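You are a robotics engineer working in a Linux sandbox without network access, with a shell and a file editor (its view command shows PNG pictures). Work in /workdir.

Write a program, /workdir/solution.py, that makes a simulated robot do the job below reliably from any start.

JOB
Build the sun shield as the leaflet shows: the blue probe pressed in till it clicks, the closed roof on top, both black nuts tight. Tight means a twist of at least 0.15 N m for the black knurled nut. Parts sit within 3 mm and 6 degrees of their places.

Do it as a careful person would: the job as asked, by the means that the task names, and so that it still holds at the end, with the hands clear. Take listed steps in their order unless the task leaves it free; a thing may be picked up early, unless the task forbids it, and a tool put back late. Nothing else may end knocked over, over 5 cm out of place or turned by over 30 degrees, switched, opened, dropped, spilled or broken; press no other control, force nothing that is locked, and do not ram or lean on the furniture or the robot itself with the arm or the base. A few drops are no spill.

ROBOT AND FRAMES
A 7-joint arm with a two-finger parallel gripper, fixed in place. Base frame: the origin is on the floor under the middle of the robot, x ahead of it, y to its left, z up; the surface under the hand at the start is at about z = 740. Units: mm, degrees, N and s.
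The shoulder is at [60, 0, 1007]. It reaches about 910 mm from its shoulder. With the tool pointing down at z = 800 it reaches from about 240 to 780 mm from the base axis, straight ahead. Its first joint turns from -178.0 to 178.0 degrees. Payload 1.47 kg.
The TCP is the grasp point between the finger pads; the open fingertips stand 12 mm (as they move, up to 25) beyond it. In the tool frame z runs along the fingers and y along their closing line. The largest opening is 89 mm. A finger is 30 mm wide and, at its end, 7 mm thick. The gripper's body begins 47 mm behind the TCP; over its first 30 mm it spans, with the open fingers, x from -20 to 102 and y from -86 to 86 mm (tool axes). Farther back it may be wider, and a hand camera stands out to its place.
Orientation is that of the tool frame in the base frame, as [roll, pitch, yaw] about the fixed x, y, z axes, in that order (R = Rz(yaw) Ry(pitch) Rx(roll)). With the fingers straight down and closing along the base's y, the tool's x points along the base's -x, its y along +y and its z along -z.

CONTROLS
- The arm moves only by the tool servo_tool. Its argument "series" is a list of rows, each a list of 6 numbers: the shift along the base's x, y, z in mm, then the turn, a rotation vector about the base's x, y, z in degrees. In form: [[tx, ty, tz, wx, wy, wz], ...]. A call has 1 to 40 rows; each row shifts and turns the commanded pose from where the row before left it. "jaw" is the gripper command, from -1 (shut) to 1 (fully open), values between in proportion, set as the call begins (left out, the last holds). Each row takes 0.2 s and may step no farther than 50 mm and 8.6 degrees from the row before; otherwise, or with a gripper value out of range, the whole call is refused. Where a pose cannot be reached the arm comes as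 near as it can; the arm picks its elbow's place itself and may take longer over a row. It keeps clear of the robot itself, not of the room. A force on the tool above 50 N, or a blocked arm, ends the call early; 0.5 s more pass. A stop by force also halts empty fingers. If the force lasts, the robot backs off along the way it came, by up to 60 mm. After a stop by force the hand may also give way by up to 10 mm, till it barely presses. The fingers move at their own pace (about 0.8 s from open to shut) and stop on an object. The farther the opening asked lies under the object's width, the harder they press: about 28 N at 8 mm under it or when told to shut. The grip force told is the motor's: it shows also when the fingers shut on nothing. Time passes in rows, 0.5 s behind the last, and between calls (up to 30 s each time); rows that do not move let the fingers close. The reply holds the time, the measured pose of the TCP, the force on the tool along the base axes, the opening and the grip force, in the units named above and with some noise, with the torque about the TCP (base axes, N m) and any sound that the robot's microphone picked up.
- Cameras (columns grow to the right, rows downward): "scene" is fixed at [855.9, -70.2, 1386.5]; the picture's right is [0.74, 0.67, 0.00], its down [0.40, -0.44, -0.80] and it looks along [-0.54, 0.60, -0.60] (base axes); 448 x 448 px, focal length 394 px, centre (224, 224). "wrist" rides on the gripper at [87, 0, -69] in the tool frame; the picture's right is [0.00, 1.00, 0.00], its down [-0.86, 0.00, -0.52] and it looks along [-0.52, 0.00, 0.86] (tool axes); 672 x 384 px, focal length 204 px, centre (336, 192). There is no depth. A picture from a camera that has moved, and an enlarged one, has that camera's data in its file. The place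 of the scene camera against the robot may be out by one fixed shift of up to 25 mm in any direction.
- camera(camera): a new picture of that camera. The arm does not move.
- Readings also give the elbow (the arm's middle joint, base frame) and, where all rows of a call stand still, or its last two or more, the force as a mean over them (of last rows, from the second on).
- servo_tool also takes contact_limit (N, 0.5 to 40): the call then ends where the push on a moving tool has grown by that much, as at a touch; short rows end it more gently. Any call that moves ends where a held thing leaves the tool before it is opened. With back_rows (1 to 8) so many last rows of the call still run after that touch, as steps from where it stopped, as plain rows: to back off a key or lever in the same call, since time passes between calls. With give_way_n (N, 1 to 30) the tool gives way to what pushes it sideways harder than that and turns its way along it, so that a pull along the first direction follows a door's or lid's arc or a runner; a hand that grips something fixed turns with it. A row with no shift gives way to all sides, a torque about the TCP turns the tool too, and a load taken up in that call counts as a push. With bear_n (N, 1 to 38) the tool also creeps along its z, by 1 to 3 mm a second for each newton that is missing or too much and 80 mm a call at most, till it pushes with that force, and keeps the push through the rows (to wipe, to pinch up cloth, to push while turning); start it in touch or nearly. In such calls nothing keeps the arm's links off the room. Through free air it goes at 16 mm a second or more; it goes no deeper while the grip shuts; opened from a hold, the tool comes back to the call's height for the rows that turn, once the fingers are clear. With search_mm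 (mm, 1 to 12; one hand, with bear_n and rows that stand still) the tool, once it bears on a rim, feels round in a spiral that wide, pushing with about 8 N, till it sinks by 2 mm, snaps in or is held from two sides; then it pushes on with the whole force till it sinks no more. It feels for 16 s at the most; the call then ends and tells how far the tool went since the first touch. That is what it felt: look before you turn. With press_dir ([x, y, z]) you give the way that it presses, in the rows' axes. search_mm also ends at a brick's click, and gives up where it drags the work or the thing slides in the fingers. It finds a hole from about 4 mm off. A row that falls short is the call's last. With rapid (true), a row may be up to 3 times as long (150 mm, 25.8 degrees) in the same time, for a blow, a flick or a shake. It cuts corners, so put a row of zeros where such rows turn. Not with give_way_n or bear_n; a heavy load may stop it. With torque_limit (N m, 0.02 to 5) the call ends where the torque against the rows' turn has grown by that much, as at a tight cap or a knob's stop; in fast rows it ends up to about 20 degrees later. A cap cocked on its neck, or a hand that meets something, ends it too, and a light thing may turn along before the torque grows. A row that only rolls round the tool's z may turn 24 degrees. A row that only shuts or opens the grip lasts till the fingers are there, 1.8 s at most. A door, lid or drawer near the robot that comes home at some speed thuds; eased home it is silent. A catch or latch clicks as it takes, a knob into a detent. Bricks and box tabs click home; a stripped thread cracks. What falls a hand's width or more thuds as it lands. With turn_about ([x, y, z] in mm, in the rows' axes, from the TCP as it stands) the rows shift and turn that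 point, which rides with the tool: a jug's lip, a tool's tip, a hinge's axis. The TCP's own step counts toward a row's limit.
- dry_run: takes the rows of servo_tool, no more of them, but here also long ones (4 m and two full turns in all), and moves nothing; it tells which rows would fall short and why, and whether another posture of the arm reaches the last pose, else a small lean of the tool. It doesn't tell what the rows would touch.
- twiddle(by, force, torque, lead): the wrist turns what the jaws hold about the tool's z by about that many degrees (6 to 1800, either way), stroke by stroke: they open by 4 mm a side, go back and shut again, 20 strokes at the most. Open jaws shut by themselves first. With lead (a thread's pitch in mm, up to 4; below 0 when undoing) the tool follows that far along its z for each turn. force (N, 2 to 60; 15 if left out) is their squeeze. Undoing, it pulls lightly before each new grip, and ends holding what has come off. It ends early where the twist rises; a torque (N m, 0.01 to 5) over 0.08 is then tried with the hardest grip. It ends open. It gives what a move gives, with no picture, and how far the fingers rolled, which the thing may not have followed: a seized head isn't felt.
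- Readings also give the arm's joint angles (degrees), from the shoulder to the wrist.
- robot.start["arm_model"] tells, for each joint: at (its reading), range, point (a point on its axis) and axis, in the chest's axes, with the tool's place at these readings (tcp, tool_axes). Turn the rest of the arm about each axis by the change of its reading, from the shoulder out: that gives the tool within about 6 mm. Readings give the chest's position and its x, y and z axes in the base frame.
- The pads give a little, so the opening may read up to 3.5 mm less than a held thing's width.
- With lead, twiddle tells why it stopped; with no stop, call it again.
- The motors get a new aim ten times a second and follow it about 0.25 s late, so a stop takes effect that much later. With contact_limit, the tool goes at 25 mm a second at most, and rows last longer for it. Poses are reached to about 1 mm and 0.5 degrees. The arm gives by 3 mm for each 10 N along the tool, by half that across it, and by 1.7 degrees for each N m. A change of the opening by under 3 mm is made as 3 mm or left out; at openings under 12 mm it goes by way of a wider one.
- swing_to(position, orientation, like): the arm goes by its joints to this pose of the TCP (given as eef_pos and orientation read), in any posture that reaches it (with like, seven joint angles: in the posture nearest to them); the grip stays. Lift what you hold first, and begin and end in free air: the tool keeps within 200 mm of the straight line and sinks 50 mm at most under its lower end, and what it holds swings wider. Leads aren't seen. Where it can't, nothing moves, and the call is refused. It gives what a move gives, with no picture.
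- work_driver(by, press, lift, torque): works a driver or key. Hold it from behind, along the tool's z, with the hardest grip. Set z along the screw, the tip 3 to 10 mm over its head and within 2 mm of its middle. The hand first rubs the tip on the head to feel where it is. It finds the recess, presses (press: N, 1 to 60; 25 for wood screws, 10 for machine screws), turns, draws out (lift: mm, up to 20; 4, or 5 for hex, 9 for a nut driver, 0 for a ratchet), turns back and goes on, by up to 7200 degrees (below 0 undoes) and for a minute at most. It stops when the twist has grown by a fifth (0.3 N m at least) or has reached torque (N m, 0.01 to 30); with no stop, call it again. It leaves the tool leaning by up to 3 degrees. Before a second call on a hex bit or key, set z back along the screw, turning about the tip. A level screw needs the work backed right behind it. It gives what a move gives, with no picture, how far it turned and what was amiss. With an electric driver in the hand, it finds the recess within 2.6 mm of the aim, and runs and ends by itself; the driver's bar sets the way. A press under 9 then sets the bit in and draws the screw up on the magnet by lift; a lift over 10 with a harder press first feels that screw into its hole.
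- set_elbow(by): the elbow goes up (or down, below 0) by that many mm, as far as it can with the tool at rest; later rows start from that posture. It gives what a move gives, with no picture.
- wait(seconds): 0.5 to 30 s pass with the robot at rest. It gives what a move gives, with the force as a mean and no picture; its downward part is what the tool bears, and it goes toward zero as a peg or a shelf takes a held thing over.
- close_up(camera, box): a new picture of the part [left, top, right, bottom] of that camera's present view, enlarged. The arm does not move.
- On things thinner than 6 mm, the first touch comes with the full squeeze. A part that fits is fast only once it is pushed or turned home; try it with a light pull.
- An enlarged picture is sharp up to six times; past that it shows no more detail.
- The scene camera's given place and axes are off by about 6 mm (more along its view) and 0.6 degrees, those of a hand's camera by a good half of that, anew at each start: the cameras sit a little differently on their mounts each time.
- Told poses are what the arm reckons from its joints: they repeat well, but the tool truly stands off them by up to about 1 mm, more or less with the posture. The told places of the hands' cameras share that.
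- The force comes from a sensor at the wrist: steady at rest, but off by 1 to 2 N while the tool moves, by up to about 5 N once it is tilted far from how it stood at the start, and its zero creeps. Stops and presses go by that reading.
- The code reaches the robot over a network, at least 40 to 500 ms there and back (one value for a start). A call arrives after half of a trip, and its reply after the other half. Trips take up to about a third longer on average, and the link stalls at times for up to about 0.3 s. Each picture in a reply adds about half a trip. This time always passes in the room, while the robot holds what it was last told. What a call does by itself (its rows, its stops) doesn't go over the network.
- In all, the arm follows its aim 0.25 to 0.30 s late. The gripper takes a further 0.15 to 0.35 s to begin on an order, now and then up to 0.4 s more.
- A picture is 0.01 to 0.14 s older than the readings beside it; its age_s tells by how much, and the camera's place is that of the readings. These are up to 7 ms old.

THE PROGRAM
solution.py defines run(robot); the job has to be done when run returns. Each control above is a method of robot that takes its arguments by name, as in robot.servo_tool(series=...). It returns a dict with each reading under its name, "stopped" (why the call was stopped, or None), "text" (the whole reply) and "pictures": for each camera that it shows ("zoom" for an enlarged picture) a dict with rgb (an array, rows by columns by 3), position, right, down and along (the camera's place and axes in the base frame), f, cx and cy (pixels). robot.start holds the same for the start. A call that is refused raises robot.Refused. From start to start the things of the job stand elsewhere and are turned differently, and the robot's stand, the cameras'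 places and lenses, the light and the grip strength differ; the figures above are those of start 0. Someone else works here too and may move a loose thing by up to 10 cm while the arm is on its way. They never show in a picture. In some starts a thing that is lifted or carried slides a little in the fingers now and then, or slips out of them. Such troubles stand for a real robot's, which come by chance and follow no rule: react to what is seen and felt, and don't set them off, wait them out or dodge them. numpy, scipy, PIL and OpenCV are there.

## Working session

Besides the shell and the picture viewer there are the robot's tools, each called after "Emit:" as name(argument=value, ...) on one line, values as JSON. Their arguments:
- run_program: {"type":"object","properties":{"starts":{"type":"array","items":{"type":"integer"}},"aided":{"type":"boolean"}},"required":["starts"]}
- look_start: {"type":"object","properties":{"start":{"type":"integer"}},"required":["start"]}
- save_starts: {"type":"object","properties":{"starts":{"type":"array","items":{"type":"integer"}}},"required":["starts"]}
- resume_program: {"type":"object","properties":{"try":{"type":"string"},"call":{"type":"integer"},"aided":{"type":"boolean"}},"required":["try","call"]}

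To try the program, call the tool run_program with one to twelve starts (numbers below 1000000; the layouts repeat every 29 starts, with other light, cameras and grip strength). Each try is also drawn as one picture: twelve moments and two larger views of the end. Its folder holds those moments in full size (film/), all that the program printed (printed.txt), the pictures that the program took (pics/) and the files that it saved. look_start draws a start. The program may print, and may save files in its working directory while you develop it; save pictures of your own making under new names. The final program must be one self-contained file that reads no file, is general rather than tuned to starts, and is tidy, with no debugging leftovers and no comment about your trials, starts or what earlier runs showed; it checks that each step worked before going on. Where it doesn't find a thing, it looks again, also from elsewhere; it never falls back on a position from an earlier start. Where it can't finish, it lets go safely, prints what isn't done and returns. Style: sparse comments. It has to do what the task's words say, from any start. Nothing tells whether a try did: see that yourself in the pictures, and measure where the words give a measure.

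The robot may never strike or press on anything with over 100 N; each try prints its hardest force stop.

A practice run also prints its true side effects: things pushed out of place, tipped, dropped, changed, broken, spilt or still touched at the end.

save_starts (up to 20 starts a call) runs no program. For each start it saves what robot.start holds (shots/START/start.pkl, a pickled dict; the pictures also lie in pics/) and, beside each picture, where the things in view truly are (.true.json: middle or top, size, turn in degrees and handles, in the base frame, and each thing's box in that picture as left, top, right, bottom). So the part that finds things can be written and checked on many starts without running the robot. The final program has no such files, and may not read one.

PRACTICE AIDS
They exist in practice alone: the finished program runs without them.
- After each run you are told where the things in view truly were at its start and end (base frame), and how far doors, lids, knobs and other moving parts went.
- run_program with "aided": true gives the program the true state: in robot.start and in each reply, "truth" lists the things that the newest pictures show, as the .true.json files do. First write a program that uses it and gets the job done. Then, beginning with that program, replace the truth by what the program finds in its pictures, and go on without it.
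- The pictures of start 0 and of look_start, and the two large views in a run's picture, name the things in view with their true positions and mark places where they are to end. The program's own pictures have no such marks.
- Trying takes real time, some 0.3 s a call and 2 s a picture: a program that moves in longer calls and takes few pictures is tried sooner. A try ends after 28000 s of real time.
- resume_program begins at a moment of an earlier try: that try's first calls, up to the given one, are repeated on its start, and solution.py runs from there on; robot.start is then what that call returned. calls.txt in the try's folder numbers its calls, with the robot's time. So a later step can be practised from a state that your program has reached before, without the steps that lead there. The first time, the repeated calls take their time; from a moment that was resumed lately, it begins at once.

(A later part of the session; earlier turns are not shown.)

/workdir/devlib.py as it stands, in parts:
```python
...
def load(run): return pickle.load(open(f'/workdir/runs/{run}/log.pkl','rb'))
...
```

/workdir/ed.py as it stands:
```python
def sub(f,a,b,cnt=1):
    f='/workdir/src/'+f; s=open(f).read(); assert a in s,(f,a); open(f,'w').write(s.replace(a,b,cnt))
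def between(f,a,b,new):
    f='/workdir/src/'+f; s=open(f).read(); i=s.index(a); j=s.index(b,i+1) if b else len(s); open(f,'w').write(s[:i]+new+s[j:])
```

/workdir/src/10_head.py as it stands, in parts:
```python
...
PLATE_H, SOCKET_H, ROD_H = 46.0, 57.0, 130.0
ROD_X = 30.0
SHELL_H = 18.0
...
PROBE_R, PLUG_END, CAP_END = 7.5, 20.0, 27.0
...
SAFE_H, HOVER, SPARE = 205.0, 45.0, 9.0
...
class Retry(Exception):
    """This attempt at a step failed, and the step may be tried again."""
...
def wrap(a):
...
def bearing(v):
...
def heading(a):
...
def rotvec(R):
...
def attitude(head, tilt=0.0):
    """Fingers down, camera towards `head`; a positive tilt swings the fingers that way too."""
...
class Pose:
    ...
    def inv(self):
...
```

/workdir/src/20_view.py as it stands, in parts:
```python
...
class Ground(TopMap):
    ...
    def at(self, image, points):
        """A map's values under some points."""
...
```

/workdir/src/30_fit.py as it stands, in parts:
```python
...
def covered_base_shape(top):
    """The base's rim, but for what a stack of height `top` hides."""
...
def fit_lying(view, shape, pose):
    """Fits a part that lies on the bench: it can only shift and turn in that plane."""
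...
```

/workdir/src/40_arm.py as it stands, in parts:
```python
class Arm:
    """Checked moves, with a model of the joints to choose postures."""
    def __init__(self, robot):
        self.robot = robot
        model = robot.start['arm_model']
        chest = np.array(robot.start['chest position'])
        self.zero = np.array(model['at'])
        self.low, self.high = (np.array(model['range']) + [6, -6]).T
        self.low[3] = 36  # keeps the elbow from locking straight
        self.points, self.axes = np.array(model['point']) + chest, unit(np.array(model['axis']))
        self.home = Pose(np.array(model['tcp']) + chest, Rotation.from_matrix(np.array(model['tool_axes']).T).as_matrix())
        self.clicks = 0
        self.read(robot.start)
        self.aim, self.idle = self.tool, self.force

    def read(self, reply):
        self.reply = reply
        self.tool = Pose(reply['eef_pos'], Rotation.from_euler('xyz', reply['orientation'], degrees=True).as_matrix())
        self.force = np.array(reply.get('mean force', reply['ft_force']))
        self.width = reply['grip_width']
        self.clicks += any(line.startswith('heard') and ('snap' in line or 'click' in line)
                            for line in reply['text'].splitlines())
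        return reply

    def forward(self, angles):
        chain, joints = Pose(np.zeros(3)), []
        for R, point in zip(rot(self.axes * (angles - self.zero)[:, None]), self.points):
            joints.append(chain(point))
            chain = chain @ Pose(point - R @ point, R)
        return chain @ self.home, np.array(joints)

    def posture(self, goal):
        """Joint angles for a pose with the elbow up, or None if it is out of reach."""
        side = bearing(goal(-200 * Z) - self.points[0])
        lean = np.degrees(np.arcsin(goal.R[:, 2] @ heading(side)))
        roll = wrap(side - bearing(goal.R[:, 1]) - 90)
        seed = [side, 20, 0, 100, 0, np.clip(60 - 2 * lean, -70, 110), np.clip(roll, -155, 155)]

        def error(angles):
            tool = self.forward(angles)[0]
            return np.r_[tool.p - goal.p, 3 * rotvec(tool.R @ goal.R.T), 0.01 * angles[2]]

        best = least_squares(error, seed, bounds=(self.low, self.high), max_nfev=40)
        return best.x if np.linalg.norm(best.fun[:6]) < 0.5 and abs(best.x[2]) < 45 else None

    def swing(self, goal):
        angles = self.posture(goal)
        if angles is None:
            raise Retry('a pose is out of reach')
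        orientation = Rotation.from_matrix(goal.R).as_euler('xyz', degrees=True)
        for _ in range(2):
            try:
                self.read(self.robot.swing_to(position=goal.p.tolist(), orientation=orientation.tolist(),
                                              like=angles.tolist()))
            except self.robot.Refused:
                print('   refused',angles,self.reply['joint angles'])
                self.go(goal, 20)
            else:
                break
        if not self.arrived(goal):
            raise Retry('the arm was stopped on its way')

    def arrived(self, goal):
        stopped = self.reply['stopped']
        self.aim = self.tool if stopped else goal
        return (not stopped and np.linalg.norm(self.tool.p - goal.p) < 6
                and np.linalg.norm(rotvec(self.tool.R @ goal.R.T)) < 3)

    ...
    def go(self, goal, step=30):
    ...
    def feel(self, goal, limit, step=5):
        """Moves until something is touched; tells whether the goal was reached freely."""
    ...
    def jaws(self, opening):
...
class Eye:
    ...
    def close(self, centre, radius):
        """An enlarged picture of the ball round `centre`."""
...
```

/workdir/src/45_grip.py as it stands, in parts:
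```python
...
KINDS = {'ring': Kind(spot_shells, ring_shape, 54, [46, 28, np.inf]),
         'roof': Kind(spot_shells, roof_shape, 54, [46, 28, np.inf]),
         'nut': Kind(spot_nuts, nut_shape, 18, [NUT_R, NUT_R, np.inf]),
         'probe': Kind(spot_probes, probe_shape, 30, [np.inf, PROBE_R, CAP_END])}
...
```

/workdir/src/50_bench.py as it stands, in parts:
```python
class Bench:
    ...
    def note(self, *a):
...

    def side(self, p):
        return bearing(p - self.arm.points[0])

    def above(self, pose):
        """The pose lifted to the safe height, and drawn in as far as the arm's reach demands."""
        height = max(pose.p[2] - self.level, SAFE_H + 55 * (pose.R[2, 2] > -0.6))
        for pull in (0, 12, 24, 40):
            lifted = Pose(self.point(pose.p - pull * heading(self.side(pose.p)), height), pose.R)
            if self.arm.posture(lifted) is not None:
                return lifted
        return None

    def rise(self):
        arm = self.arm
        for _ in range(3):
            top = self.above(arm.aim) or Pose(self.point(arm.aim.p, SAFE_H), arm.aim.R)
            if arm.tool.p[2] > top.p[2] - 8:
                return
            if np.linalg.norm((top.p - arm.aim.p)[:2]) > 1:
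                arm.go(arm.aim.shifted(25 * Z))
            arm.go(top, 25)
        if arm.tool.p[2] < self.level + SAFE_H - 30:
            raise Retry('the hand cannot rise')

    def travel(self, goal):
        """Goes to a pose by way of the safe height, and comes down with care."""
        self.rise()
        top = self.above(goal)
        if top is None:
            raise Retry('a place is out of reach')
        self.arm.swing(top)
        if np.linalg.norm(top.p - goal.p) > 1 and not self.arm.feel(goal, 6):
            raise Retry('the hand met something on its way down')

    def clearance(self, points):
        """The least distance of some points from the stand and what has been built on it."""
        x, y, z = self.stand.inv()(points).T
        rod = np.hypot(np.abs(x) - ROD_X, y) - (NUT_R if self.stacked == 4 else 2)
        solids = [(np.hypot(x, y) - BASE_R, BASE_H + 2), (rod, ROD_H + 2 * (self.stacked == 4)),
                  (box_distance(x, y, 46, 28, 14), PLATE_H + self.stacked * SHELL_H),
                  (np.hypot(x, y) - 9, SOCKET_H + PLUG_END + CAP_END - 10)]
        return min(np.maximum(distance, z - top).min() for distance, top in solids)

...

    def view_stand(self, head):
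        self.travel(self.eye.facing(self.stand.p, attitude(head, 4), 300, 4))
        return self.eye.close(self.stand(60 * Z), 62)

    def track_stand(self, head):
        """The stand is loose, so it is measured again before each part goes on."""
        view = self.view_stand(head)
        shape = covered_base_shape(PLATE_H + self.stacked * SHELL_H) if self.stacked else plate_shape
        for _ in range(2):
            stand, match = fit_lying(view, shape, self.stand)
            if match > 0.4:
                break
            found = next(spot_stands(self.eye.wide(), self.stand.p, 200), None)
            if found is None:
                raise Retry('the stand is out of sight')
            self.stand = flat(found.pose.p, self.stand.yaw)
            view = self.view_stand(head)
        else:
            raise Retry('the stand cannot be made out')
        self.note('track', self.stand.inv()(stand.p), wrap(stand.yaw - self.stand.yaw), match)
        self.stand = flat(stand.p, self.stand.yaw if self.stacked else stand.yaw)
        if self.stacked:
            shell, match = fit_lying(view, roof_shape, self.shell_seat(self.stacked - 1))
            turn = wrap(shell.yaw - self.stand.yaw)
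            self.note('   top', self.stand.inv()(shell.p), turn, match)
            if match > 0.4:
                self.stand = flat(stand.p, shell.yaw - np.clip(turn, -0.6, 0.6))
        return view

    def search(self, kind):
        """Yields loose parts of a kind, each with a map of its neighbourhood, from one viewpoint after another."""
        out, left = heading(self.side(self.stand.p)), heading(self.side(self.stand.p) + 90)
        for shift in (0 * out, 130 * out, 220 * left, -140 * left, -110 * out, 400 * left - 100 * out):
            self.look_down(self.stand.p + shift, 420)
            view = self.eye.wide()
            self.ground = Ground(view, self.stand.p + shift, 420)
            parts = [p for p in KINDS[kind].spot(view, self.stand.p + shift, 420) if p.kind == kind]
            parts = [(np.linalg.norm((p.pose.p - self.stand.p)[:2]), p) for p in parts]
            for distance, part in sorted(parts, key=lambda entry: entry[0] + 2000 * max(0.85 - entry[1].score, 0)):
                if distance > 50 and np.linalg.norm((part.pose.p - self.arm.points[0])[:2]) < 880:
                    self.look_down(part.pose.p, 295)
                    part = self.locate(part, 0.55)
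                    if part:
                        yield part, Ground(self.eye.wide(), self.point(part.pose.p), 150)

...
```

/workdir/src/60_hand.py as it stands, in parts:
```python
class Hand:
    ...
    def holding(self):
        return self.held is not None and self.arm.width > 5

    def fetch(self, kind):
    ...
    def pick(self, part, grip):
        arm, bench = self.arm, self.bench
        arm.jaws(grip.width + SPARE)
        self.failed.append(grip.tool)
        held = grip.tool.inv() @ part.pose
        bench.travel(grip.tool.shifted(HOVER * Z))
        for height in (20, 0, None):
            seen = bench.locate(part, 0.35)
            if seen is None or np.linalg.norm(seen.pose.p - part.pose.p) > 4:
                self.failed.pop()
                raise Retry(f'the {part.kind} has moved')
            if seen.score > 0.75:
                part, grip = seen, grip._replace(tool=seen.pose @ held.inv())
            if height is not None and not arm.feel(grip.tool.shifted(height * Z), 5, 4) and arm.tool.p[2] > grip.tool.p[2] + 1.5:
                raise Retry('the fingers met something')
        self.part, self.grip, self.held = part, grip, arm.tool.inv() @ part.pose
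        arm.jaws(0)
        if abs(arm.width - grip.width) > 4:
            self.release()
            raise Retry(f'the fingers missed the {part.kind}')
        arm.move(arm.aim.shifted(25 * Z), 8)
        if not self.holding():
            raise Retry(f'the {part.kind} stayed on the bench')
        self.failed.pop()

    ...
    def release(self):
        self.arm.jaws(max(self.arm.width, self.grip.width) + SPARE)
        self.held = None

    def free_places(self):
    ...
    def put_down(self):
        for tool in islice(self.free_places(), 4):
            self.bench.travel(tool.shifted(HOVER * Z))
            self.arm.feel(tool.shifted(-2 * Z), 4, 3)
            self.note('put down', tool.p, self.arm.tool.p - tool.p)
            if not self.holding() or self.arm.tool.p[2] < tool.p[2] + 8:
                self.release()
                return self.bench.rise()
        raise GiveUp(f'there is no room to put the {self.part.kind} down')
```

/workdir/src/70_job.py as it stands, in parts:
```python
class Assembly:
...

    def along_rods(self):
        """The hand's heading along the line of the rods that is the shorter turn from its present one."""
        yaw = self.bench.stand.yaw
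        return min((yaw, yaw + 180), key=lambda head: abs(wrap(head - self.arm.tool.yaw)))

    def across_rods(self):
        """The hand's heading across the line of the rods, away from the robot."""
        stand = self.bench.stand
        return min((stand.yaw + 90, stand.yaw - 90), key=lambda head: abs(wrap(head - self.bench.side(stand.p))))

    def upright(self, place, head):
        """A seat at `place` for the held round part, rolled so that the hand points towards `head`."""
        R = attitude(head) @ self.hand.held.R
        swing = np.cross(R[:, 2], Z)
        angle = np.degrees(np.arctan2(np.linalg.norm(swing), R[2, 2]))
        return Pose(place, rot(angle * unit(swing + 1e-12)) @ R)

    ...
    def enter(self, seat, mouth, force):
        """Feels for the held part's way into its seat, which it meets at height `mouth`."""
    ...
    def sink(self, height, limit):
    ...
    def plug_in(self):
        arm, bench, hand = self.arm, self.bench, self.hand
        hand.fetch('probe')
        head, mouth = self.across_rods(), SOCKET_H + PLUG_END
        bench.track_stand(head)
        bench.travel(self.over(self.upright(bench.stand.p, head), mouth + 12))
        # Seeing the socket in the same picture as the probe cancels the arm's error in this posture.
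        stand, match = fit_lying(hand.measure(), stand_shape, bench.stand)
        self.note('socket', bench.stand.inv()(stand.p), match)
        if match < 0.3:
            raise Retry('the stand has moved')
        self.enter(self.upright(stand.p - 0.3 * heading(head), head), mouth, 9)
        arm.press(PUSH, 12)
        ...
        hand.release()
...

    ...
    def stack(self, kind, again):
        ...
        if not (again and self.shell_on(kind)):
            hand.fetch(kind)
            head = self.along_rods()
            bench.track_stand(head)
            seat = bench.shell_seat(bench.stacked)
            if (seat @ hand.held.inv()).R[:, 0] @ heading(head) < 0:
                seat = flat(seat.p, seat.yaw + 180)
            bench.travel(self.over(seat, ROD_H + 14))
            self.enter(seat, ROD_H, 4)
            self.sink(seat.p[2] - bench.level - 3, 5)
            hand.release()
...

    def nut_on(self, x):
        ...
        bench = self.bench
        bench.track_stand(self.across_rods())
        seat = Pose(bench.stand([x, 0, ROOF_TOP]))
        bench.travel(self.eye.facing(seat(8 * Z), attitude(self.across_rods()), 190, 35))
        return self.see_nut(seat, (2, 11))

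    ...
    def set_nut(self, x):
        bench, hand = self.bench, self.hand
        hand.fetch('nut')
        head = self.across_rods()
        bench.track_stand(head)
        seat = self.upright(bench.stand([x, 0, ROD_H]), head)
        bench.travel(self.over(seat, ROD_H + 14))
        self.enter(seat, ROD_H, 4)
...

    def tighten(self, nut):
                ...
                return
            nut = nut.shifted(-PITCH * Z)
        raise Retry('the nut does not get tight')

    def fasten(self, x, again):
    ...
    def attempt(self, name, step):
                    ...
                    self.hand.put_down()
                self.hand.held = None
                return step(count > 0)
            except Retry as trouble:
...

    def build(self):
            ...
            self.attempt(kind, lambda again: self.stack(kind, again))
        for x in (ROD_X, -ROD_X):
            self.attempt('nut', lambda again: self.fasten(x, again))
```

```bash
cd /workdir && cp -r src src_020 && python3 - <<'E'
from ed import *
sub('40_arm.py',"""        self.low[3] = 36  # keeps the elbow from locking straight
""","""        self.low[2:4], self.high[2] = (-40, 36), 40  # keeps the elbow up, and from locking straight
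""")
sub('40_arm.py',"""                            for line in reply['text'].splitlines())
        return reply
""","""                            for line in reply['text'].splitlines())
        if 'left the tool' in reply['text']:
            self.aim = self.tool
            raise Retry('it slipped out of the fingers')
        return reply

    def laden(self):
        return self.width > 5 and self.reply['finger_force'] > 8
""")
between('40_arm.py',"    def posture(self, goal):","    def arrived(",'''    def side(self, p):
        return bearing(p - self.points[0])

    def posture(self, goal):
        """Joint angles for a pose with the elbow up, or None if it is out of reach."""
        side = self.side(goal(-200 * Z))
        lean = np.degrees(np.arcsin(goal.R[:, 2] @ heading(side)))
        roll = wrap(side - bearing(goal.R[:, 1]) - 90)
        seed = [side, 20, 0, 100, 0, np.clip(60 - 2 * lean, -70, 110), np.clip(roll, -155, 155)]

        def error(angles):
            tool = self.forward(angles)[0]
            return np.r_[tool.p - goal.p, 3 * rotvec(tool.R @ goal.R.T), 0.02 * angles[2]]

        best = least_squares(error, seed, bounds=(self.low, self.high), max_nfev=50)
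        return best.x if np.linalg.norm(best.fun[:6]) < 0.5 else None

    def swing(self, goal):
        """The quick way to a pose, by the joints; it also puts the arm back into a good posture."""
        orientation = Rotation.from_matrix(goal.R).as_euler('xyz', degrees=True)
        try:
            self.read(self.robot.swing_to(position=goal.p.tolist(), orientation=orientation.tolist(),
                                          like=self.posture(goal).tolist()))
        except self.robot.Refused:
            print('   refused',self.reply['joint angles'])
            return False
        return self.arrived(goal)

    def glide(self, goal):
        """The gentle way to a pose, in a straight line; the wrist rolls the way that its range allows."""
        start = self.aim
        first, last = (Rotation.from_matrix(R).as_euler('ZYX', degrees=True) for R in (start.R, goal.R))
        turn = wrap(last - first)
        roll = self.reply['joint angles'][6] - turn[0] + wrap(self.side(goal.p) - self.side(start.p))
        turn[0] += 360 * np.round((roll - self.posture(goal)[6]) / 360)
        legs = int(np.abs(turn).max() / 100 + np.linalg.norm(goal.p - start.p) / 400) + 1
        return all(self.go(Pose(start.p + t * (goal.p - start.p),
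                                Rotation.from_euler('ZYX', first + t * turn, degrees=True).as_matrix()), 12)
                   for t in np.arange(1, legs + 1) / legs)

''')
between('50_bench.py',"    def side(self, p):","    def above(","")
s=open('src/50_bench.py').read().replace('self.side(','self.arm.side(').replace('side = self.arm.side(place)','side = arm.side(place)'); open('src/50_bench.py','w').write(s)
for f in ('60_hand.py','70_job.py'):
    s=open('src/'+f).read().replace('self.bench.side(','self.arm.side(').replace('bench.side(','self.arm.side('); open('src/'+f,'w').write(s)
between('50_bench.py',"    def travel(self, goal):","    def clearance(",'''    def travel(self, goal):
        """Goes to a pose by way of the safe height, gently if a part is held, and comes down with care."""
        arm = self.arm
        self.rise()
        top = self.above(goal)
        if top is None:
            raise Retry('a place is out of reach')
        first, second = (arm.glide, arm.swing) if arm.laden() else (arm.swing, arm.glide)
        if not (first(top) or second(top)):
            raise Retry('the arm was stopped on its way')
        if np.linalg.norm(top.p - goal.p) > 1 and not arm.feel(goal, 6):
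            raise Retry('the hand met something on its way down')

''')
sub('50_bench.py',"""        shape = covered_base_shape(PLATE_H + self.stacked * SHELL_H) if self.stacked else plate_shape
        for _ in range(2):
            stand, match = fit_lying(view, shape, self.stand)
""","""        for _ in range(2):
            stand, match = fit_lying(view, self.outline(), self.stand)
""")
sub('50_bench.py',"    def view_stand(",'''    def outline(self):
        return covered_base_shape(PLATE_H + self.stacked * SHELL_H) if self.stacked else plate_shape

    def check_stand(self):
        stand, match = fit_lying(self.eye.close(self.stand(30 * Z), 62), self.outline(), self.stand)
        self.note('check', self.stand.inv()(stand.p), match)
        if match < 0.2 or np.linalg.norm(stand.p - self.stand.p) > 3:
            raise Retry('the stand has moved')

    def view_stand(''')
sub('50_bench.py',"""                if distance > 50 and np.linalg.norm((part.pose.p - self.arm.points[0])[:2]) < 880:
""","""                on_bench = self.ground.at(self.ground.inland, part.pose.p[None])[0] < KINDS[kind].radius + 10
                if on_bench and distance > 50 and np.linalg.norm((part.pose.p - self.arm.points[0])[:2]) < 880:
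""")
sub('60_hand.py',"return self.held is not None and self.arm.width > 5","return self.held is not None and self.arm.laden() and abs(self.arm.width - self.grip.width) < 4")
sub('60_hand.py',"if abs(arm.width - grip.width) > 4:","if not self.holding():")
sub('60_hand.py',"""        self.arm.jaws(max(self.arm.width, self.grip.width) + SPARE)
        self.held = None
""","""        if self.held is not None:
            self.held = None
            self.arm.jaws(max(self.arm.width, self.grip.width) + SPARE)
""")
sub('60_hand.py',"if not self.holding() or self.arm.tool.p[2]","if self.arm.tool.p[2]")
between('70_job.py',"    def along_rods(self):","    def upright(",'''    def facing_out(self, yaw):
        """Of a heading and its opposite, the one that points farther away from the robot."""
        return min((yaw, yaw + 180), key=lambda head: abs(wrap(head - self.arm.side(self.bench.stand.p))))

    def along_rods(self):
        return self.facing_out(self.bench.stand.yaw)

    def across_rods(self):
        return self.facing_out(self.bench.stand.yaw + 90)

''')
sub('70_job.py',"""        hand.fetch('probe')
        head, mouth = self.across_rods(), SOCKET_H + PLUG_END
        bench.track_stand(head)
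""","""        bench.track_stand(self.across_rods())
        hand.fetch('probe')
        head, mouth = self.across_rods(), SOCKET_H + PLUG_END
""")
sub('70_job.py',"""            hand.fetch(kind)
            head = self.along_rods()
            bench.track_stand(head)
""","""            head = self.along_rods()
            bench.track_stand(head)
            hand.fetch(kind)
""")
sub('70_job.py',"""            self.enter(seat, ROD_H, 4)
            self.sink(seat""","""            bench.check_stand()
            self.enter(seat, ROD_H, 4)
            self.sink(seat""")
sub('70_job.py',"""        hand.fetch('nut')
        head = self.across_rods()
        bench.track_stand(head)
""","""        head = self.across_rods()
        bench.track_stand(head)
        hand.fetch('nut')
""")
sub('70_job.py',"""        self.enter(seat, ROD_H, 4)
        self.sink(ROOF""","""        bench.check_stand()
        self.enter(seat, ROD_H, 4)
        self.sink(ROOF""")
sub('70_job.py',"""                return
            nut = nut.shifted""","""                return
            arm.glide(Pose(arm.aim.p, attitude(head)))
            nut = nut.shifted""")
sub('70_job.py',"""                self.hand.held = None
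""","""                self.hand.release()
""")
s=open('src/70_job.py').read()+"""        for x in (ROD_X, -ROD_X):
            self.attempt('nut', lambda again: self.fasten(x, True))
"""
open('src/70_job.py','w').write(s)
E
cat > t_ik.py <<'E'
from devlib import *
import time
class R: start=pickle.load(open('shots/7/start.pkl','rb'))
arm=Arm(R); bad=0;n=0;t=time.time()
for sx in range(300,500,24):
  for sy in range(300,520,24):
    if not 440<np.hypot(sx-60,sy)<660: continue
    for h in (85,170,205,260):
      for tilt in (58,66):
        n+=1
        if arm.posture(Pose([sx-17,sy-17,740+h],attitude(45,tilt))) is None: bad+=1; print(sx,sy,h,tilt)
print(bad,n,(time.time()-t)/n)
E
python3 t_ik.py | tail -20; sh mk.sh
```

```text
0 640 0.023825285583734514
```

Emit:
run_program(starts=[1,3,4,7,9,10,29,31,34,35,37,40], aided=true)

```text
start 1: the program ran to its end; ended at 311 s after 194 calls; force stops 0; side effects: none; picture: runs/021_start1/film.png
truly, at the start (base frame, mm): white louvre ring middle [211.0, 359.0, 749.0], turned -71.0 degrees; white louvre ring middle [292.0, 587.0, 749.0], turned -5.0 degrees; white louvre ring middle [453.0, 534.0, 749.0], turned -106.0 degrees; white shield roof middle [480.0, 381.0, 749.0], turned -175.0 degrees; blue air probe middle [386.0, 338.0, 747.0], turned 167.0 degrees; black knurled nut middle [380.0, 238.0, 747.0], turned 150.0 degrees; black knurled nut middle [440.0, 295.0, 747.0], turned -71.0 degrees; wooden probe holder middle [327.0, 260.0, 747.0], turned -45.0 degrees; shield stand middle [313.0, 423.0, 805.0], turned -45.0 degrees
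truly, at the end (base frame, mm): white louvre ring middle [298.0, 435.0, 828.0], turned -45.0 degrees; white louvre ring middle [313.0, 423.0, 845.0], turned 135.0 degrees; white louvre ring middle [453.0, 534.0, 749.0], turned -106.0 degrees; white shield roof middle [480.0, 381.0, 749.0], turned -175.0 degrees; blue air probe middle [313.0, 423.0, 811.0], turned 180.0 degrees; black knurled nut middle [380.0, 238.0, 747.0], turned 150.0 degrees; black knurled nut middle [440.0, 295.0, 747.0], turned -71.0 degrees; shield stand middle [313.0, 423.0, 805.0], turned -45.0 degrees; wooden probe holder middle [327.0, 260.0, 747.0], turned -45.0 degrees; shield leaflet middle [570.0, 688.0, 873.0], turned -48.0 degrees
2  0.99 -0.02  0.11 -0.01] 0.84 0.84 0.7162162162162162
140.0 enter (0, 0, 0) [ 0.4  -1.47 73.69] [-0.77  0.06  3.17]
149.4 pressed [-0.02 -0.75 69.03] 1
157.7 track [-0.04  0.14  0.  ] 0.10389047265701379 0.9795918367346939
161.9 probe gap 0 [-0.29 -0.4  57.  ] [ 0.03  0.   -1.05 -1.52  0.71  0.  ] 0.7045454545454546
161.9 probe gap 4 [-0.29 -0.4  57.  ] [-0.    0.   -4.76 -1.69  0.68  0.  ] 0.7045454545454546
161.9 probe gap 8 [-0.29 -0.4  57.  ] [-0.03  0.   -8.39 -1.94  0.63  0.  ] 0.7045454545454546
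165.4 track [-0.12 -0.65  0.  ] -0.0934850315425706 0.9693877551020408
171.8 locate ring [212.84 358.03 738.97] [ 0.1  -0.72  0.  ] 1.0
171.8 grip ring 56 True 0 0.9 109.42731471713483
182.9 locate ring [211.71 358.4  738.97] [-1.13  0.37  0.  ] 0.9875
185.6 locate ring [211.34 358.3  738.97] [-0.37 -0.1   0.  ] 0.99375
188.1 locate ring [211.41 358.   738.97] [ 0.07 -0.3   0.  ] 0.975
200.0 check [-0.03  0.26  0.  ] 0.35333333333333333
201.9 held [-15.33   0.79  42.31] [-19.12   0.41  19.88   0.06  -5.32  -0.09] 0.65625 0.3125 0.65625
213.4 enter (0, 0, 0) [ -0.3   -0.39 124.47] [-0.19  0.16  0.35]
223.9 sink [-1.01 -0.25 67.97] [-0.29  0.36  0.88]
229.2 track [-0.    0.33  0.  ] -0.15739656518428546 0.5408163265306123
229.2 seated? ring [-2.3  -0.07  5.67] [-0.14 -0.39 -0.21] 0.31875
ring: the ring is not in its place; trying again.
231.8 track [0.16 0.16 0.  ] -0.007699779098317094 0.5408163265306123
231.8 seated? ring [-2.23 -0.41  3.3 ] [-0.29 -0.06 -0.02] 0.25625
233.4 track [-0.06 -0.03  0.  ] 0.1195214042910493 0.5561224489795918
239.9 locate ring [292.65 587.05 738.97] [-0.48  0.04  0.  ] 1.0
239.9 grip ring 56 True 0 1.6 -4.672218669782337
251.0 locate ring [292.92 586.53 738.97] [ 0.26 -0.52  0.  ] 0.95625
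253.7 locate ring [292.98 586.8  738.97] [0.06 0.28 0.  ] 0.9875
256.2 locate ring [292.99 586.52 738.97] [ 0.01 -0.28  0.  ] 0.9375
271.6 check [-0.67 -0.36  0.  ] 0.271523178807947
273.5 held [ 3.09  0.04 27.24] [-1.44  0.42  4.5   0.03 -1.95 -0.38] 0.79375 0.79375 0.79375
284.8 enter (0, 0, 0) [ -0.1   -0.16 124.12] [ 0.1   0.31 -0.11]
292.4 sink [-0.31  0.06 96.02] [ 0.01 -0.82  0.82]
ring: the stand is out of sight; trying again.
ring: the stand is out of sight; trying again.
ring: the stand is out of sight; trying again.
ring: the stand is out of sight; trying again.
ring: the stand is out of sight; trying again.
ring: the stand is out of sight; trying again.
ring: the stand is out of sight; trying again.
GIVEUP too many attempts failed

start 3: the program ran to its end; ended at 923 s after 421 calls; force stops 0; side effects: none; picture: runs/021_start3/film.png
truly, at the start (base frame, mm): white louvre ring middle [265.0, 482.0, 749.0], turned -65.0 degrees; white louvre ring middle [357.0, 550.0, 749.0], turned -41.0 degrees; white louvre ring middle [453.0, 593.0, 749.0], turned 117.0 degrees; white shield roof middle [634.0, 423.0, 749.0], turned -164.0 degrees; blue air probe middle [428.0, 283.0, 747.0], turned 40.0 degrees; black knurled nut middle [387.0, 356.0, 747.0], turned -77.0 degrees; black knurled nut middle [586.0, 538.0, 747.0], turned 85.0 degrees; wooden probe holder middle [468.0, 260.0, 747.0], turned -45.0 degrees; shield stand middle [454.0, 423.0, 805.0], turned -45.0 degrees
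truly, at the end (base frame, mm): white louvre ring middle [454.0, 424.0, 831.0], turned -45.0 degrees; white louvre ring middle [454.0, 423.0, 795.0], turned -45.0 degrees; white louvre ring middle [454.0, 424.0, 813.0], turned 135.0 degrees; white shield roof middle [454.0, 423.0, 849.0], turned -45.0 degrees; black knurled nut middle [475.0, 401.0, 865.0], turned 84.0 degrees; black knurled nut middle [433.0, 444.0, 865.0], turned 15.0 degrees; shield stand middle [454.0, 423.0, 805.0], turned -45.0 degrees; wooden probe holder middle [466.0, 262.0, 747.0], turned -45.0 degrees; shield leaflet middle [696.0, 683.0, 873.0], turned -51.0 degrees; scrap tray middle [364.0, 753.0, 754.0], turned -45.0 degrees
7 1.0
593.7    top [ -0.75  -0.1  100.  ] -0.309119593325363 0.7045454545454546
595.4 nut [ 29.38  -0.11 118.34] [ 0.01 -0.13  0.  ] 0.99
597.2 track [-0.29 -0.09  0.  ] 0.19277811786423626 1.0
597.2    top [ -0.59  -0.07 100.  ] -0.3248638722656949 0.696969696969697
602.0 locate nut [586.62 538.1  741.62] [-1.18 -0.16  0.  ] 0.88
602.0 grip nut 24 True 12 12.9 75.00000000000001
613.6 locate nut [586.12 538.16 741.62] [-0.51  0.05  0.  ] 1.0
616.0 locate nut [586.07 538.14 741.62] [-0.04 -0.01  0.  ] 1.0
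618.1 locate nut [586.06 537.91 741.62] [-0.01 -0.23  0.  ] 0.96
629.7 check [-0.28 -0.22  0.  ] 0.8888888888888888
631.2 held [-10.     0.13  29.54] [-0.3  -0.62  0.23 -0.11  0.13 -0.01] 0.85 0.85 0.85
641.2 enter (0, 0, 0) [-29.85  -0.09 124.31] [ 0.1  -0.1  -0.09]
646.6 sink [-29.74  -0.3  121.41] [ 0.2  -0.45 -0.04]
650.3 track [-0.19 -0.03  0.  ] -0.0015553286353906515 1.0
650.3    top [ -0.7   -0.06 100.  ] -0.38553639529976635 0.49242424242424243
652.1 nut [-29.99  -0.13 121.78] [ 0.06 -0.07  0.  ] 1.0
657.3 nut [-30.25   0.01 121.89] [ 0.05 -0.08  0.  ] 1.0
688.7 nut [-30.23  -0.03 121.44] [ 0.08 -0.1   0.  ] 1.0
720.5 nut [-30.36  -0.07 120.59] [ 0.08 -0.11 -0.  ] 1.0
751.8 nut [-30.35  -0.13 119.69] [ 0.09 -0.11 -0.  ] 1.0
782.3 nut [-30.43  -0.16 119.1 ] [ 0.08 -0.11 -0.  ] 1.0
815.4 nut [-30.79  -0.12 118.1 ] [ 0.06 -0.12 -0.  ] 1.0
846.1 nut [-30.89  -0.12 117.5 ] [ 0.07 -0.1  -0.  ] 0.95
863.3 track [-0.14  0.    0.  ] -0.21826202248973914 1.0
863.3    top [ -0.83  -0.01 100.  ] -0.06281640901897845 0.5378787878787878
865.1 nut [-30.4    0.08 117.82] [ 0.   -0.08  0.  ] 0.99
867.0 track [-0.12  0.26  0.  ] 0.00020174752756929593 1.0
867.0    top [ -0.79  -0.08 100.  ] -0.04577437373427529 0.5303030303030303
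868.8 nut [ 29.65  -0.11 118.33] [ 0.02 -0.1   0.  ] 0.99
874.7 nut [ 29.6   -0.2  117.78] [ 0.09 -0.12  0.  ] 0.95
891.0 track [0.13 0.05 0.  ] 0.0005373497272103123 1.0
891.0    top [ -0.8   -0.08 100.  ] -0.08815462095836324 0.5151515151515151
892.8 nut [ 29.63  -0.07 118.23] [ 0.02 -0.1   0.  ] 0.99
894.6 track [-0.14 -0.08  0.  ] -0.0012664556246591019 1.0
894.6    top [ -0.8   -0.07 100.  ] -0.07598745654263439 0.5303030303030303
896.4 nut [-30.3    0.02 117.97] [ 0.02 -0.07  0.  ] 1.0
902.3 nut [-30.27  -0.21 117.99] [ 0.11 -0.12 -0.  ] 0.95
921.0 track [ 0.24 -0.13  0.  ] 0.4191694902656877 1.0
921.0    top [ -1.38  -0.1  100.  ] -0.06260141839246103 0.5151515151515151
922.8 nut [-30.21  -0.04 117.87] [ 0.02 -0.09  0.  ] 0.99
DONE

start 4: the program ran to its end; ended at 1187 s after 532 calls; force stops 0; side effects: none; picture: runs/021_start4/film.png
truly, at the start (base frame, mm): white louvre ring middle [154.0, 549.0, 749.0], turned 116.0 degrees; white louvre ring middle [282.0, 622.0, 749.0], turned 169.0 degrees; white louvre ring middle [312.0, 385.0, 749.0], turned -136.0 degrees; white shield roof middle [502.0, 590.0, 749.0], turned -134.0 degrees; blue air probe middle [238.0, 509.0, 747.0], turned -120.0 degrees; black knurled nut middle [349.0, 305.0, 747.0], turned 117.0 degrees; black knurled nut middle [475.0, 422.0, 747.0], turned 11.0 degrees; wooden probe holder middle [397.0, 331.0, 747.0], turned -45.0 degrees; shield stand middle [383.0, 494.0, 805.0], turned -45.0 degrees
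truly, at the end (base frame, mm): white louvre ring middle [383.0, 495.0, 813.0], turned 134.0 degrees; white louvre ring middle [383.0, 495.0, 831.0], turned -46.0 degrees; white louvre ring middle [383.0, 494.0, 795.0], turned -45.0 degrees; white shield roof middle [383.0, 495.0, 849.0], turned -46.0 degrees; black knurled nut middle [362.0, 515.0, 865.0], turned 76.0 degrees; black knurled nut middle [404.0, 473.0, 865.0], turned 38.0 degrees; shield stand middle [383.0, 494.0, 805.0], turned -45.0 degrees; wooden probe holder middle [397.0, 331.0, 747.0], turned -45.0 degrees; scrap tray middle [293.0, 824.0, 754.0], turned -45.0 degrees; shield leaflet middle [645.0, 769.0, 873.0], turned -43.0 degrees
2122
832.3 nut [ 30.02   0.07 117.6 ] [ 0.04 -0.06 -0.  ] 0.99
834.5 track [0.15 0.2  0.  ] -0.0008657459071628182 1.0
834.5    top [ -0.74   0.14 100.  ] -0.019845512314418556 0.7121212121212122
840.5 locate nut [189.79 869.35 740.21] [-0.31 -0.33  0.  ] 0.17
844.7 locate nut [348.11 305.03 740.21] [0.01 1.36 0.  ] 1.0
844.7 grip nut 24 True 0 0.0 45.00000000000001
855.0 locate nut [347.73 305.25 740.21] [-0.39  0.22  0.  ] 0.87
857.7 locate nut [347.78 304.98 740.21] [ 0.06 -0.27  0.  ] 0.81
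860.1 locate nut [347.93 305.21 740.21] [0.15 0.23 0.  ] 0.68
872.4 check [-0.02 -0.32  0.  ] 0.7837837837837838
874.4 held [-0.43  0.1  27.75] [-0.57 -0.35  0.16 -0.07  0.36  0.  ] 0.81 0.81 0.81
883.9 enter (0, 0, 0) [-29.4   -0.22 127.34] [-0.37 -0.26  0.79]
890.6 sink [-29.71  -0.81 121.94] [ 0.3  -0.17  0.07]
894.9 track [-0.04  0.03  0.  ] -0.0005075679732158278 1.0
894.9    top [ -0.8    0.18 100.  ] -0.029351579952788143 0.5227272727272727
897.9 nut [-29.96  -0.2  121.79] [ 0.09 -0.07 -0.  ] 1.0
903.6 nut [-30.13  -0.29 122.04] [ 0.1  -0.11 -0.  ] 1.0
936.6 nut [-30.22  -0.44 121.3 ] [ 0.12 -0.12 -0.  ] 1.0
968.1 nut [-30.45  -0.51 120.66] [ 0.09 -0.11 -0.  ] 1.0
1000.4 nut [-30.34  -0.59 119.89] [ 0.12 -0.09 -0.  ] 1.0
1034.9 nut [-30.46  -0.45 119.07] [ 0.06 -0.08  0.  ] 1.0
1067.2 nut [-30.77  -0.43 118.51] [ 0.06 -0.12 -0.  ] 0.99
1100.3 nut [-30.85  -0.41 117.77] [ 0.08 -0.09 -0.  ] 0.95
1122.9 track [-0.62  0.27  0.  ] 0.5086929090419403 1.0
1122.9    top [ -0.8    0.12 100.  ] 0.4194947083631462 0.5303030303030303
1125.8 nut [-30.14  -0.26 118.17] [ 0.06 -0.08 -0.  ] 0.99
1128.2 track [ 0.08 -0.18  0.  ] -5.4301697730352316e-05 1.0
1128.2    top [ -0.8    0.18 100.  ] 0.4350192078227906 0.5151515151515151
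1130.2 nut [ 29.85   0.1  117.41] [ 0.02 -0.07 -0.  ] 0.98
1136.5 nut [ 29.64   0.21 117.58] [ 0.05 -0.09  0.  ] 0.94
1153.3 track [-0.16 -0.23  0.  ] -0.16172000308674228 1.0
1153.3    top [ -0.79   0.18 100.  ] -0.27945581556483035 0.5151515151515151
1155.3 nut [ 29.97   0.04 117.75] [ 0.05 -0.06 -0.  ] 0.98
1158.2 track [-0.09  0.26  0.  ] 0.4654668580087673 1.0
1158.2    top [ -0.81   0.13 100.  ] -0.26132779202910683 0.5075757575757576
1161.2 nut [-30.18  -0.12 118.26] [ 0.05 -0.08 -0.  ] 0.97
1167.6 nut [-29.83  -0.27 117.53] [ 0.13 -0.08 -0.  ] 0.95
1184.7 track [ 0.23 -0.23  0.  ] 0.48549768530853044 1.0
1184.7    top [ -0.84   0.15 100.  ] -0.27215694623518516 0.5303030303030303
1186.8 nut [-30.42   0.04 117.86] [ 0.02 -0.08 -0.  ] 0.98
DONE

start 7: the program ran to its end; ended at 982 s after 447 calls; force stops 0; side effects: none; picture: runs/021_start7/film.png
truly, at the start (base frame, mm): white louvre ring middle [489.0, 508.0, 749.0], turned 155.0 degrees; white louvre ring middle [192.0, 425.0, 749.0], turned 26.0 degrees; white louvre ring middle [274.0, 515.0, 749.0], turned -50.0 degrees; white shield roof middle [501.0, 363.0, 749.0], turned -40.0 degrees; blue air probe middle [608.0, 403.0, 747.0], turned 8.0 degrees; black knurled nut middle [347.0, 620.0, 747.0], turned 53.0 degrees; black knurled nut middle [524.0, 430.0, 747.0], turned 40.0 degrees; wooden probe holder middle [397.0, 260.0, 747.0], turned -45.0 degrees; shield stand middle [383.0, 423.0, 805.0], turned -45.0 degrees
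truly, at the end (base frame, mm): white louvre ring middle [384.0, 422.0, 795.0], turned -49.0 degrees; white louvre ring middle [384.0, 422.0, 831.0], turned 130.0 degrees; white louvre ring middle [384.0, 422.0, 813.0], turned -50.0 degrees; white shield roof middle [384.0, 422.0, 849.0], turned 130.0 degrees; black knurled nut middle [364.0, 444.0, 865.0], turned -18.0 degrees; black knurled nut middle [403.0, 399.0, 865.0], turned -5.0 degrees; shield stand middle [384.0, 422.0, 805.0], turned -49.0 degrees; wooden probe holder middle [397.0, 260.0, 747.0], turned -45.0 degrees; scrap tray middle [293.0, 753.0, 754.0], turned -45.0 degrees; shield leaflet middle [648.0, 701.0, 873.0], turned -42.0 degrees
4037965764 1.0
649.9    top [  0.47   0.02 100.  ] 0.04902901475878707 0.6818181818181818
651.8 nut [ 30.27  -0.07 117.76] [ 0.08 -0.04  0.  ] 0.97
653.7 track [-0.05  0.17  0.  ] -0.44578509669116784 1.0
653.7    top [  0.4   -0.02 100.  ] 0.039947440252490196 0.696969696969697
657.9 locate nut [347.55 619.81 741.85] [ 0.13 -1.03  0.  ] 0.87
657.9 grip nut 24 True 0 0.1 59.99999999999999
668.1 locate nut [347.95 619.93 741.85] [0.4  0.12 0.  ] 0.99
670.5 locate nut [347.74 619.67 741.85] [-0.21 -0.26  0.  ] 0.97
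672.9 locate nut [347.84 619.83 741.85] [0.1  0.16 0.  ] 0.85
684.1 check [ 0.23 -0.41  0.  ] 0.8055555555555556
685.7 held [-0.38 -0.19 27.74] [-0.27  0.13  0.29  0.03  0.26 -0.  ] 0.72 0.72 0.72
695.8 enter (0, 0, 0) [-30.    -0.38 124.11] [-1.3  -1.08  0.96]
701.9 sink [-30.42  -0.95 121.61] [-0.11 -0.19  0.01]
705.8 track [-0.31 -0.49  0.  ] 0.09642806243522273 1.0
705.8    top [  0.45   0.07 100.  ] -0.04900219137886097 0.44696969696969696
707.6 nut [-29.43  -0.37 122.23] [ 0.16 -0.07 -0.  ] 1.0
712.8 nut [-29.2   -0.34 122.  ] [ 0.11 -0.07 -0.  ] 1.0
743.2 nut [-29.06  -0.44 121.33] [ 0.13 -0.1  -0.  ] 1.0
775.6 nut [-29.07  -0.57 120.48] [ 0.11 -0.12 -0.  ] 1.0
808.7 nut [-29.58  -0.62 119.77] [ 0.07 -0.14 -0.  ] 1.0
842.2 nut [-29.75  -0.63 119.02] [ 0.1  -0.12 -0.  ] 1.0
875.3 nut [-29.54  -0.72 118.25] [ 0.13 -0.1  -0.  ] 0.98
906.0 nut [-29.65  -0.76 117.56] [ 0.09 -0.11 -0.  ] 0.95
924.7 track [-0.41  0.16  0.  ] -0.0012387604023160748 1.0
924.7    top [  0.41   0.07 100.  ] 0.6937119820564703 0.49242424242424243
926.5 nut [-29.72  -0.34 118.6 ] [ 0.11 -0.08  0.  ] 0.97
928.3 track [-0.08  0.02  0.  ] -0.532738563545422 1.0
928.3    top [  0.43   0.08 100.  ] 0.6447326178219157 0.49242424242424243
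930.0 nut [ 30.53   0.14 117.49] [ 0.08  0.   -0.  ] 0.97
935.9 nut [ 30.61   0.24 117.47] [ 0.08 -0.05  0.  ] 0.94
951.7 track [-0.04 -0.15  0.  ] -0.3535738213813886 1.0
951.7    top [  0.42   0.12 100.  ] 0.460518517253945 0.49242424242424243
953.5 nut [ 30.57   0.26 117.01] [ 0.08  0.02 -0.  ] 0.97
955.3 track [0.17 0.18 0.  ] 0.3941762064603438 1.0
955.3    top [  0.4   0.1 100. ] 0.39682619270806185 0.49242424242424243
957.1 nut [-29.64  -0.32 118.33] [ 0.11 -0.06  0.  ] 0.97
963.1 nut [-29.43  -0.72 118.09] [ 0.16 -0.12 -0.  ] 0.94
980.3 track [ 1.3 -0.4  0. ] 0.016908218355979443 0.9807692307692307
980.3    top [  0.45   0.11 100.  ] -4.579164500882655 0.48484848484848486
982.1 nut [-29.35  -0.06 118.  ] [ 0.12 -0.02 -0.  ] 0.98
DONE

start 9: the program ran to its end; ended at 1148 s after 464 calls; force stops 0; side effects: none; picture: runs/021_start9/film.png
truly, at the start (base frame, mm): white louvre ring middle [193.0, 586.0, 749.0], turned 62.0 degrees; white louvre ring middle [348.0, 640.0, 749.0], turned 42.0 degrees; white louvre ring middle [529.0, 475.0, 749.0], turned 29.0 degrees; white shield roof middle [308.0, 373.0, 749.0], turned 84.0 degrees; blue air probe middle [463.0, 573.0, 747.0], turned 3.0 degrees; black knurled nut middle [444.0, 306.0, 747.0], turned -36.0 degrees; black knurled nut middle [489.0, 393.0, 747.0], turned -43.0 degrees; wooden probe holder middle [397.0, 331.0, 747.0], turned -45.0 degrees; shield stand middle [383.0, 494.0, 805.0], turned -45.0 degrees
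truly, at the end (base frame, mm): white louvre ring middle [383.0, 494.0, 831.0], turned 135.0 degrees; white louvre ring middle [383.0, 494.0, 813.0], turned 135.0 degrees; white louvre ring middle [384.0, 494.0, 795.0], turned 135.0 degrees; white shield roof middle [383.0, 494.0, 849.0], turned 135.0 degrees; black knurled nut middle [362.0, 515.0, 865.0], turned -52.0 degrees; black knurled nut middle [404.0, 473.0, 865.0], turned -86.0 degrees; shield stand middle [383.0, 494.0, 805.0], turned -45.0 degrees; wooden probe holder middle [397.0, 331.0, 747.0], turned -45.0 degrees; shield leaflet middle [634.0, 755.0, 873.0], turned -44.0 degrees; scrap tray middle [293.0, 824.0, 754.0], turned -45.0 degrees
47765986285867 1.0
778.3    top [ -0.69  -0.12 100.  ] -0.2108690763427603 0.6818181818181818
780.8 nut [ 29.9   -0.32 118.26] [ 0.1  -0.09 -0.  ] 0.97
783.5 track [ 0.03 -0.09  0.  ] -0.6340497918626511 1.0
783.5    top [ -0.68  -0.13 100.  ] -0.24692385076093615 0.696969696969697
789.4 locate nut [445.54 307.28 741.89] [-0.04  0.83  0.  ] 0.88
789.4 grip nut 24 True 0 1.1 15.000000000000002
801.0 locate nut [445.44 307.57 741.89] [-0.1   0.29  0.  ] 0.99
804.1 locate nut [445.94 307.42 741.89] [ 0.5  -0.15  0.  ] 1.0
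807.1 locate nut [445.69 307.53 741.89] [-0.26  0.11  0.  ] 0.81
820.9 check [-0.06  0.03  0.  ] 0.7631578947368421
823.2 held [-1.3   0.02 28.29] [-1.15  0.3   0.48  0.05  0.26 -0.  ] 0.69 0.69 0.69
836.3 enter (0, 0, 0) [-29.81  -0.25 123.43] [ 0.86 -2.13  0.25]
844.2 sink [-29.79  -0.59 121.83] [0.27 0.4  0.56]
849.3 track [-0.28 -0.1   0.  ] -0.2375369036967072 1.0
849.3    top [ -0.69  -0.09 100.  ] -0.47784928095649093 0.4621212121212121
852.1 nut [-30.07  -0.22 121.37] [ 0.09 -0.07 -0.  ] 1.0
858.7 nut [-30.43  -0.07 121.53] [ 0.03 -0.06 -0.  ] 0.95
890.3 nut [-30.28   0.01 120.96] [ 0.08 -0.07 -0.  ] 0.95
923.6 nut [-30.53  -0.05 120.25] [ 0.08 -0.13  0.  ] 0.98
955.9 nut [-30.71   0.12 119.36] [ 0.07 -0.09 -0.  ] 1.0
987.8 nut [-30.77   0.21 118.91] [ 0.07 -0.09 -0.  ] 0.97
1022.1 nut [-30.59   0.18 118.31] [ 0.11 -0.11 -0.  ] 1.0
1054.7 nut [-30.92   0.28 117.36] [ 0.05 -0.11  0.  ] 0.95
1076.7 track [-0.83  0.39  0.  ] -0.5632647656267409 1.0
1076.7    top [ -0.7   -0.12 100.  ] -0.28798232767718446 0.5075757575757576
1079.5 nut [-30.08   0.09 117.49] [ 0.05 -0.06  0.  ] 0.97
1082.2 track [-0.16  0.08  0.  ] -0.0011385889029327245 1.0
1082.2    top [ -0.78  -0.09 100.  ] -0.27621163010789473 0.5
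1084.8 nut [ 30.05  -0.34 118.42] [ 0.11 -0.08 -0.  ] 0.97
1092.1 nut [ 29.92  -0.74 117.95] [ 0.16 -0.16 -0.  ] 0.95
1110.7 track [ 0.45 -0.19  0.  ] 0.004093315385858887 1.0
1110.7    top [ -0.78  -0.07 100.  ] -0.28925017753780935 0.49242424242424243
1113.3 nut [ 29.68  -0.25 118.41] [ 0.07 -0.11 -0.  ] 0.97
1116.1 track [-0.23  0.08  0.  ] 0.00017985938393394463 1.0
1116.1    top [ -0.7   -0.13 100.  ] -0.2779151181390773 0.48484848484848486
1118.9 nut [-30.11   0.16 117.54] [ 0.04 -0.06  0.  ] 0.97
1125.9 nut [-30.23   0.09 117.36] [ 0.11 -0.13  0.  ] 0.95
1144.0 track [ 0.05 -0.28  0.  ] -0.017922491576541688 1.0
1144.0    top [ -0.7  -0.1 100. ] -0.5901895689356138 0.5
1146.8 nut [-30.19   0.11 117.24] [ 0.02 -0.06  0.  ] 0.98
DONE

start 10: the program ran to its end; ended at 951 s after 460 calls; force stops 0; side effects: none; picture: runs/021_start10/film.png
truly, at the start (base frame, mm): white louvre ring middle [203.0, 457.0, 749.0], turned 141.0 degrees; white louvre ring middle [244.0, 309.0, 749.0], turned 92.0 degrees; white louvre ring middle [340.0, 551.0, 749.0], turned -131.0 degrees; white shield roof middle [449.0, 480.0, 749.0], turned 126.0 degrees; blue air probe middle [447.0, 260.0, 747.0], turned 140.0 degrees; black knurled nut middle [509.0, 318.0, 747.0], turned -101.0 degrees; black knurled nut middle [460.0, 338.0, 747.0], turned 143.0 degrees; shield stand middle [348.0, 387.0, 805.0], turned -45.0 degrees; wooden probe holder middle [362.0, 225.0, 747.0], turned -45.0 degrees; scrap tray middle [258.0, 718.0, 754.0], turned -45.0 degrees
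truly, at the end (base frame, mm): white louvre ring middle [347.0, 389.0, 813.0], turned 137.0 degrees; white louvre ring middle [348.0, 389.0, 795.0], turned 137.0 degrees; white louvre ring middle [348.0, 389.0, 831.0], turned 137.0 degrees; white shield roof middle [348.0, 389.0, 849.0], turned 137.0 degrees; black knurled nut middle [326.0, 410.0, 865.0], turned -129.0 degrees; black knurled nut middle [369.0, 368.0, 865.0], turned 105.0 degrees; shield stand middle [348.0, 389.0, 805.0], turned -43.0 degrees; wooden probe holder middle [362.0, 225.0, 747.0], turned -45.0 degrees; scrap tray middle [258.0, 718.0, 754.0], turned -45.0 degrees; shield leaflet middle [616.0, 665.0, 873.0], turned -45.0 degrees
99.8 nut [ 30.54  -0.49 118.17] [ 0.06 -0.07  0.  ] 0.97
641.4 track [ 0.82 -0.42  0.  ] 0.006762067962540641 1.0
641.4    top [  0.08   0.2  100.  ] 0.09585201577024804 0.696969696969697
643.0 nut [ 29.69   0.01 117.98] [ 0.03 -0.08  0.  ] 0.97
644.6 track [-0.15  0.04  0.  ] 0.09897593292936335 1.0
644.6    top [  0.11   0.23 100.  ] 0.11582723577998877 0.7045454545454546
648.0 locate nut [509.26 317.44 740.49] [-1.28 -0.16  0.  ] 0.88
648.0 grip nut 24 True 0 0.1 29.999999999999996
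657.2 locate nut [509.26 317.84 740.49] [-0.   0.4  0. ] 1.0
659.4 locate nut [508.99 317.88 740.49] [-0.27  0.04  0.  ] 0.98
661.3 locate nut [509.01 318.05 740.49] [0.02 0.17 0.  ] 0.82
672.3 check [-0.06  0.08  0.  ] 0.7837837837837838
673.6 held [-1.04 -0.26 27.44] [-0.73  0.16 -0.67  0.02  0.07 -0.  ] 0.59 0.59 0.59
679.8 enter (0, 0, 0) [-30.41  -0.17 125.97] [-0.67  0.02  0.85]
687.7 sink [-30.86  -0.42 121.38] [-0.07 -0.63  0.22]
691.3 track [0.11 0.07 0.  ] 0.00024161946473100215 1.0
691.3    top [  0.08   0.14 100.  ] 0.06833648477902443 0.4696969696969697
692.9 nut [-30.    -0.09 122.03] [ 0.07 -0.06 -0.  ] 1.0
697.6 nut [-30.14  -0.05 121.99] [ 0.06 -0.08  0.  ] 1.0
728.6 nut [-30.62   0.07 121.1 ] [ 0.03 -0.1   0.  ] 1.0
761.6 nut [-30.83   0.28 120.41] [ 0.03 -0.05  0.  ] 1.0
792.2 nut [-31.28   0.2  120.02] [ 0.07 -0.12  0.  ] 1.0
822.4 nut [-31.19   0.19 119.14] [ 0.09 -0.08  0.  ] 1.0
855.1 nut [-31.61   0.24 118.5 ] [ 0.05 -0.11  0.  ] 0.98
896.3 track [-1.89  1.11  0.  ] -0.031973955586977354 1.0
896.3    top [  0.08   0.14 100.  ] 1.4456095754918579 0.5075757575757576
897.8 nut [-29.97   0.07 118.1 ] [ 0.03 -0.05  0.  ] 0.99
899.5 track [ 0.   -0.16  0.  ] 0.0007975066939707176 1.0
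899.5    top [  0.05   0.17 100.  ] 0.5608965335561606 0.48484848484848486
900.9 nut [ 30.15   0.21 117.65] [ 0.04 -0.02 -0.  ] 0.98
906.3 nut [ 29.93   0.05 117.88] [ 0.08 -0.13  0.  ] 0.95
921.7 track [ 0.04 -0.2   0.  ] -0.19039294990145095 1.0
921.7    top [  0.08   0.18 100.  ] 0.5351115174231609 0.5075757575757576
923.1 nut [ 29.79   0.18 117.58] [ 0.02 -0.04  0.  ] 0.98
924.6 track [0.25 0.17 0.  ] 0.0003003830867100987 1.0
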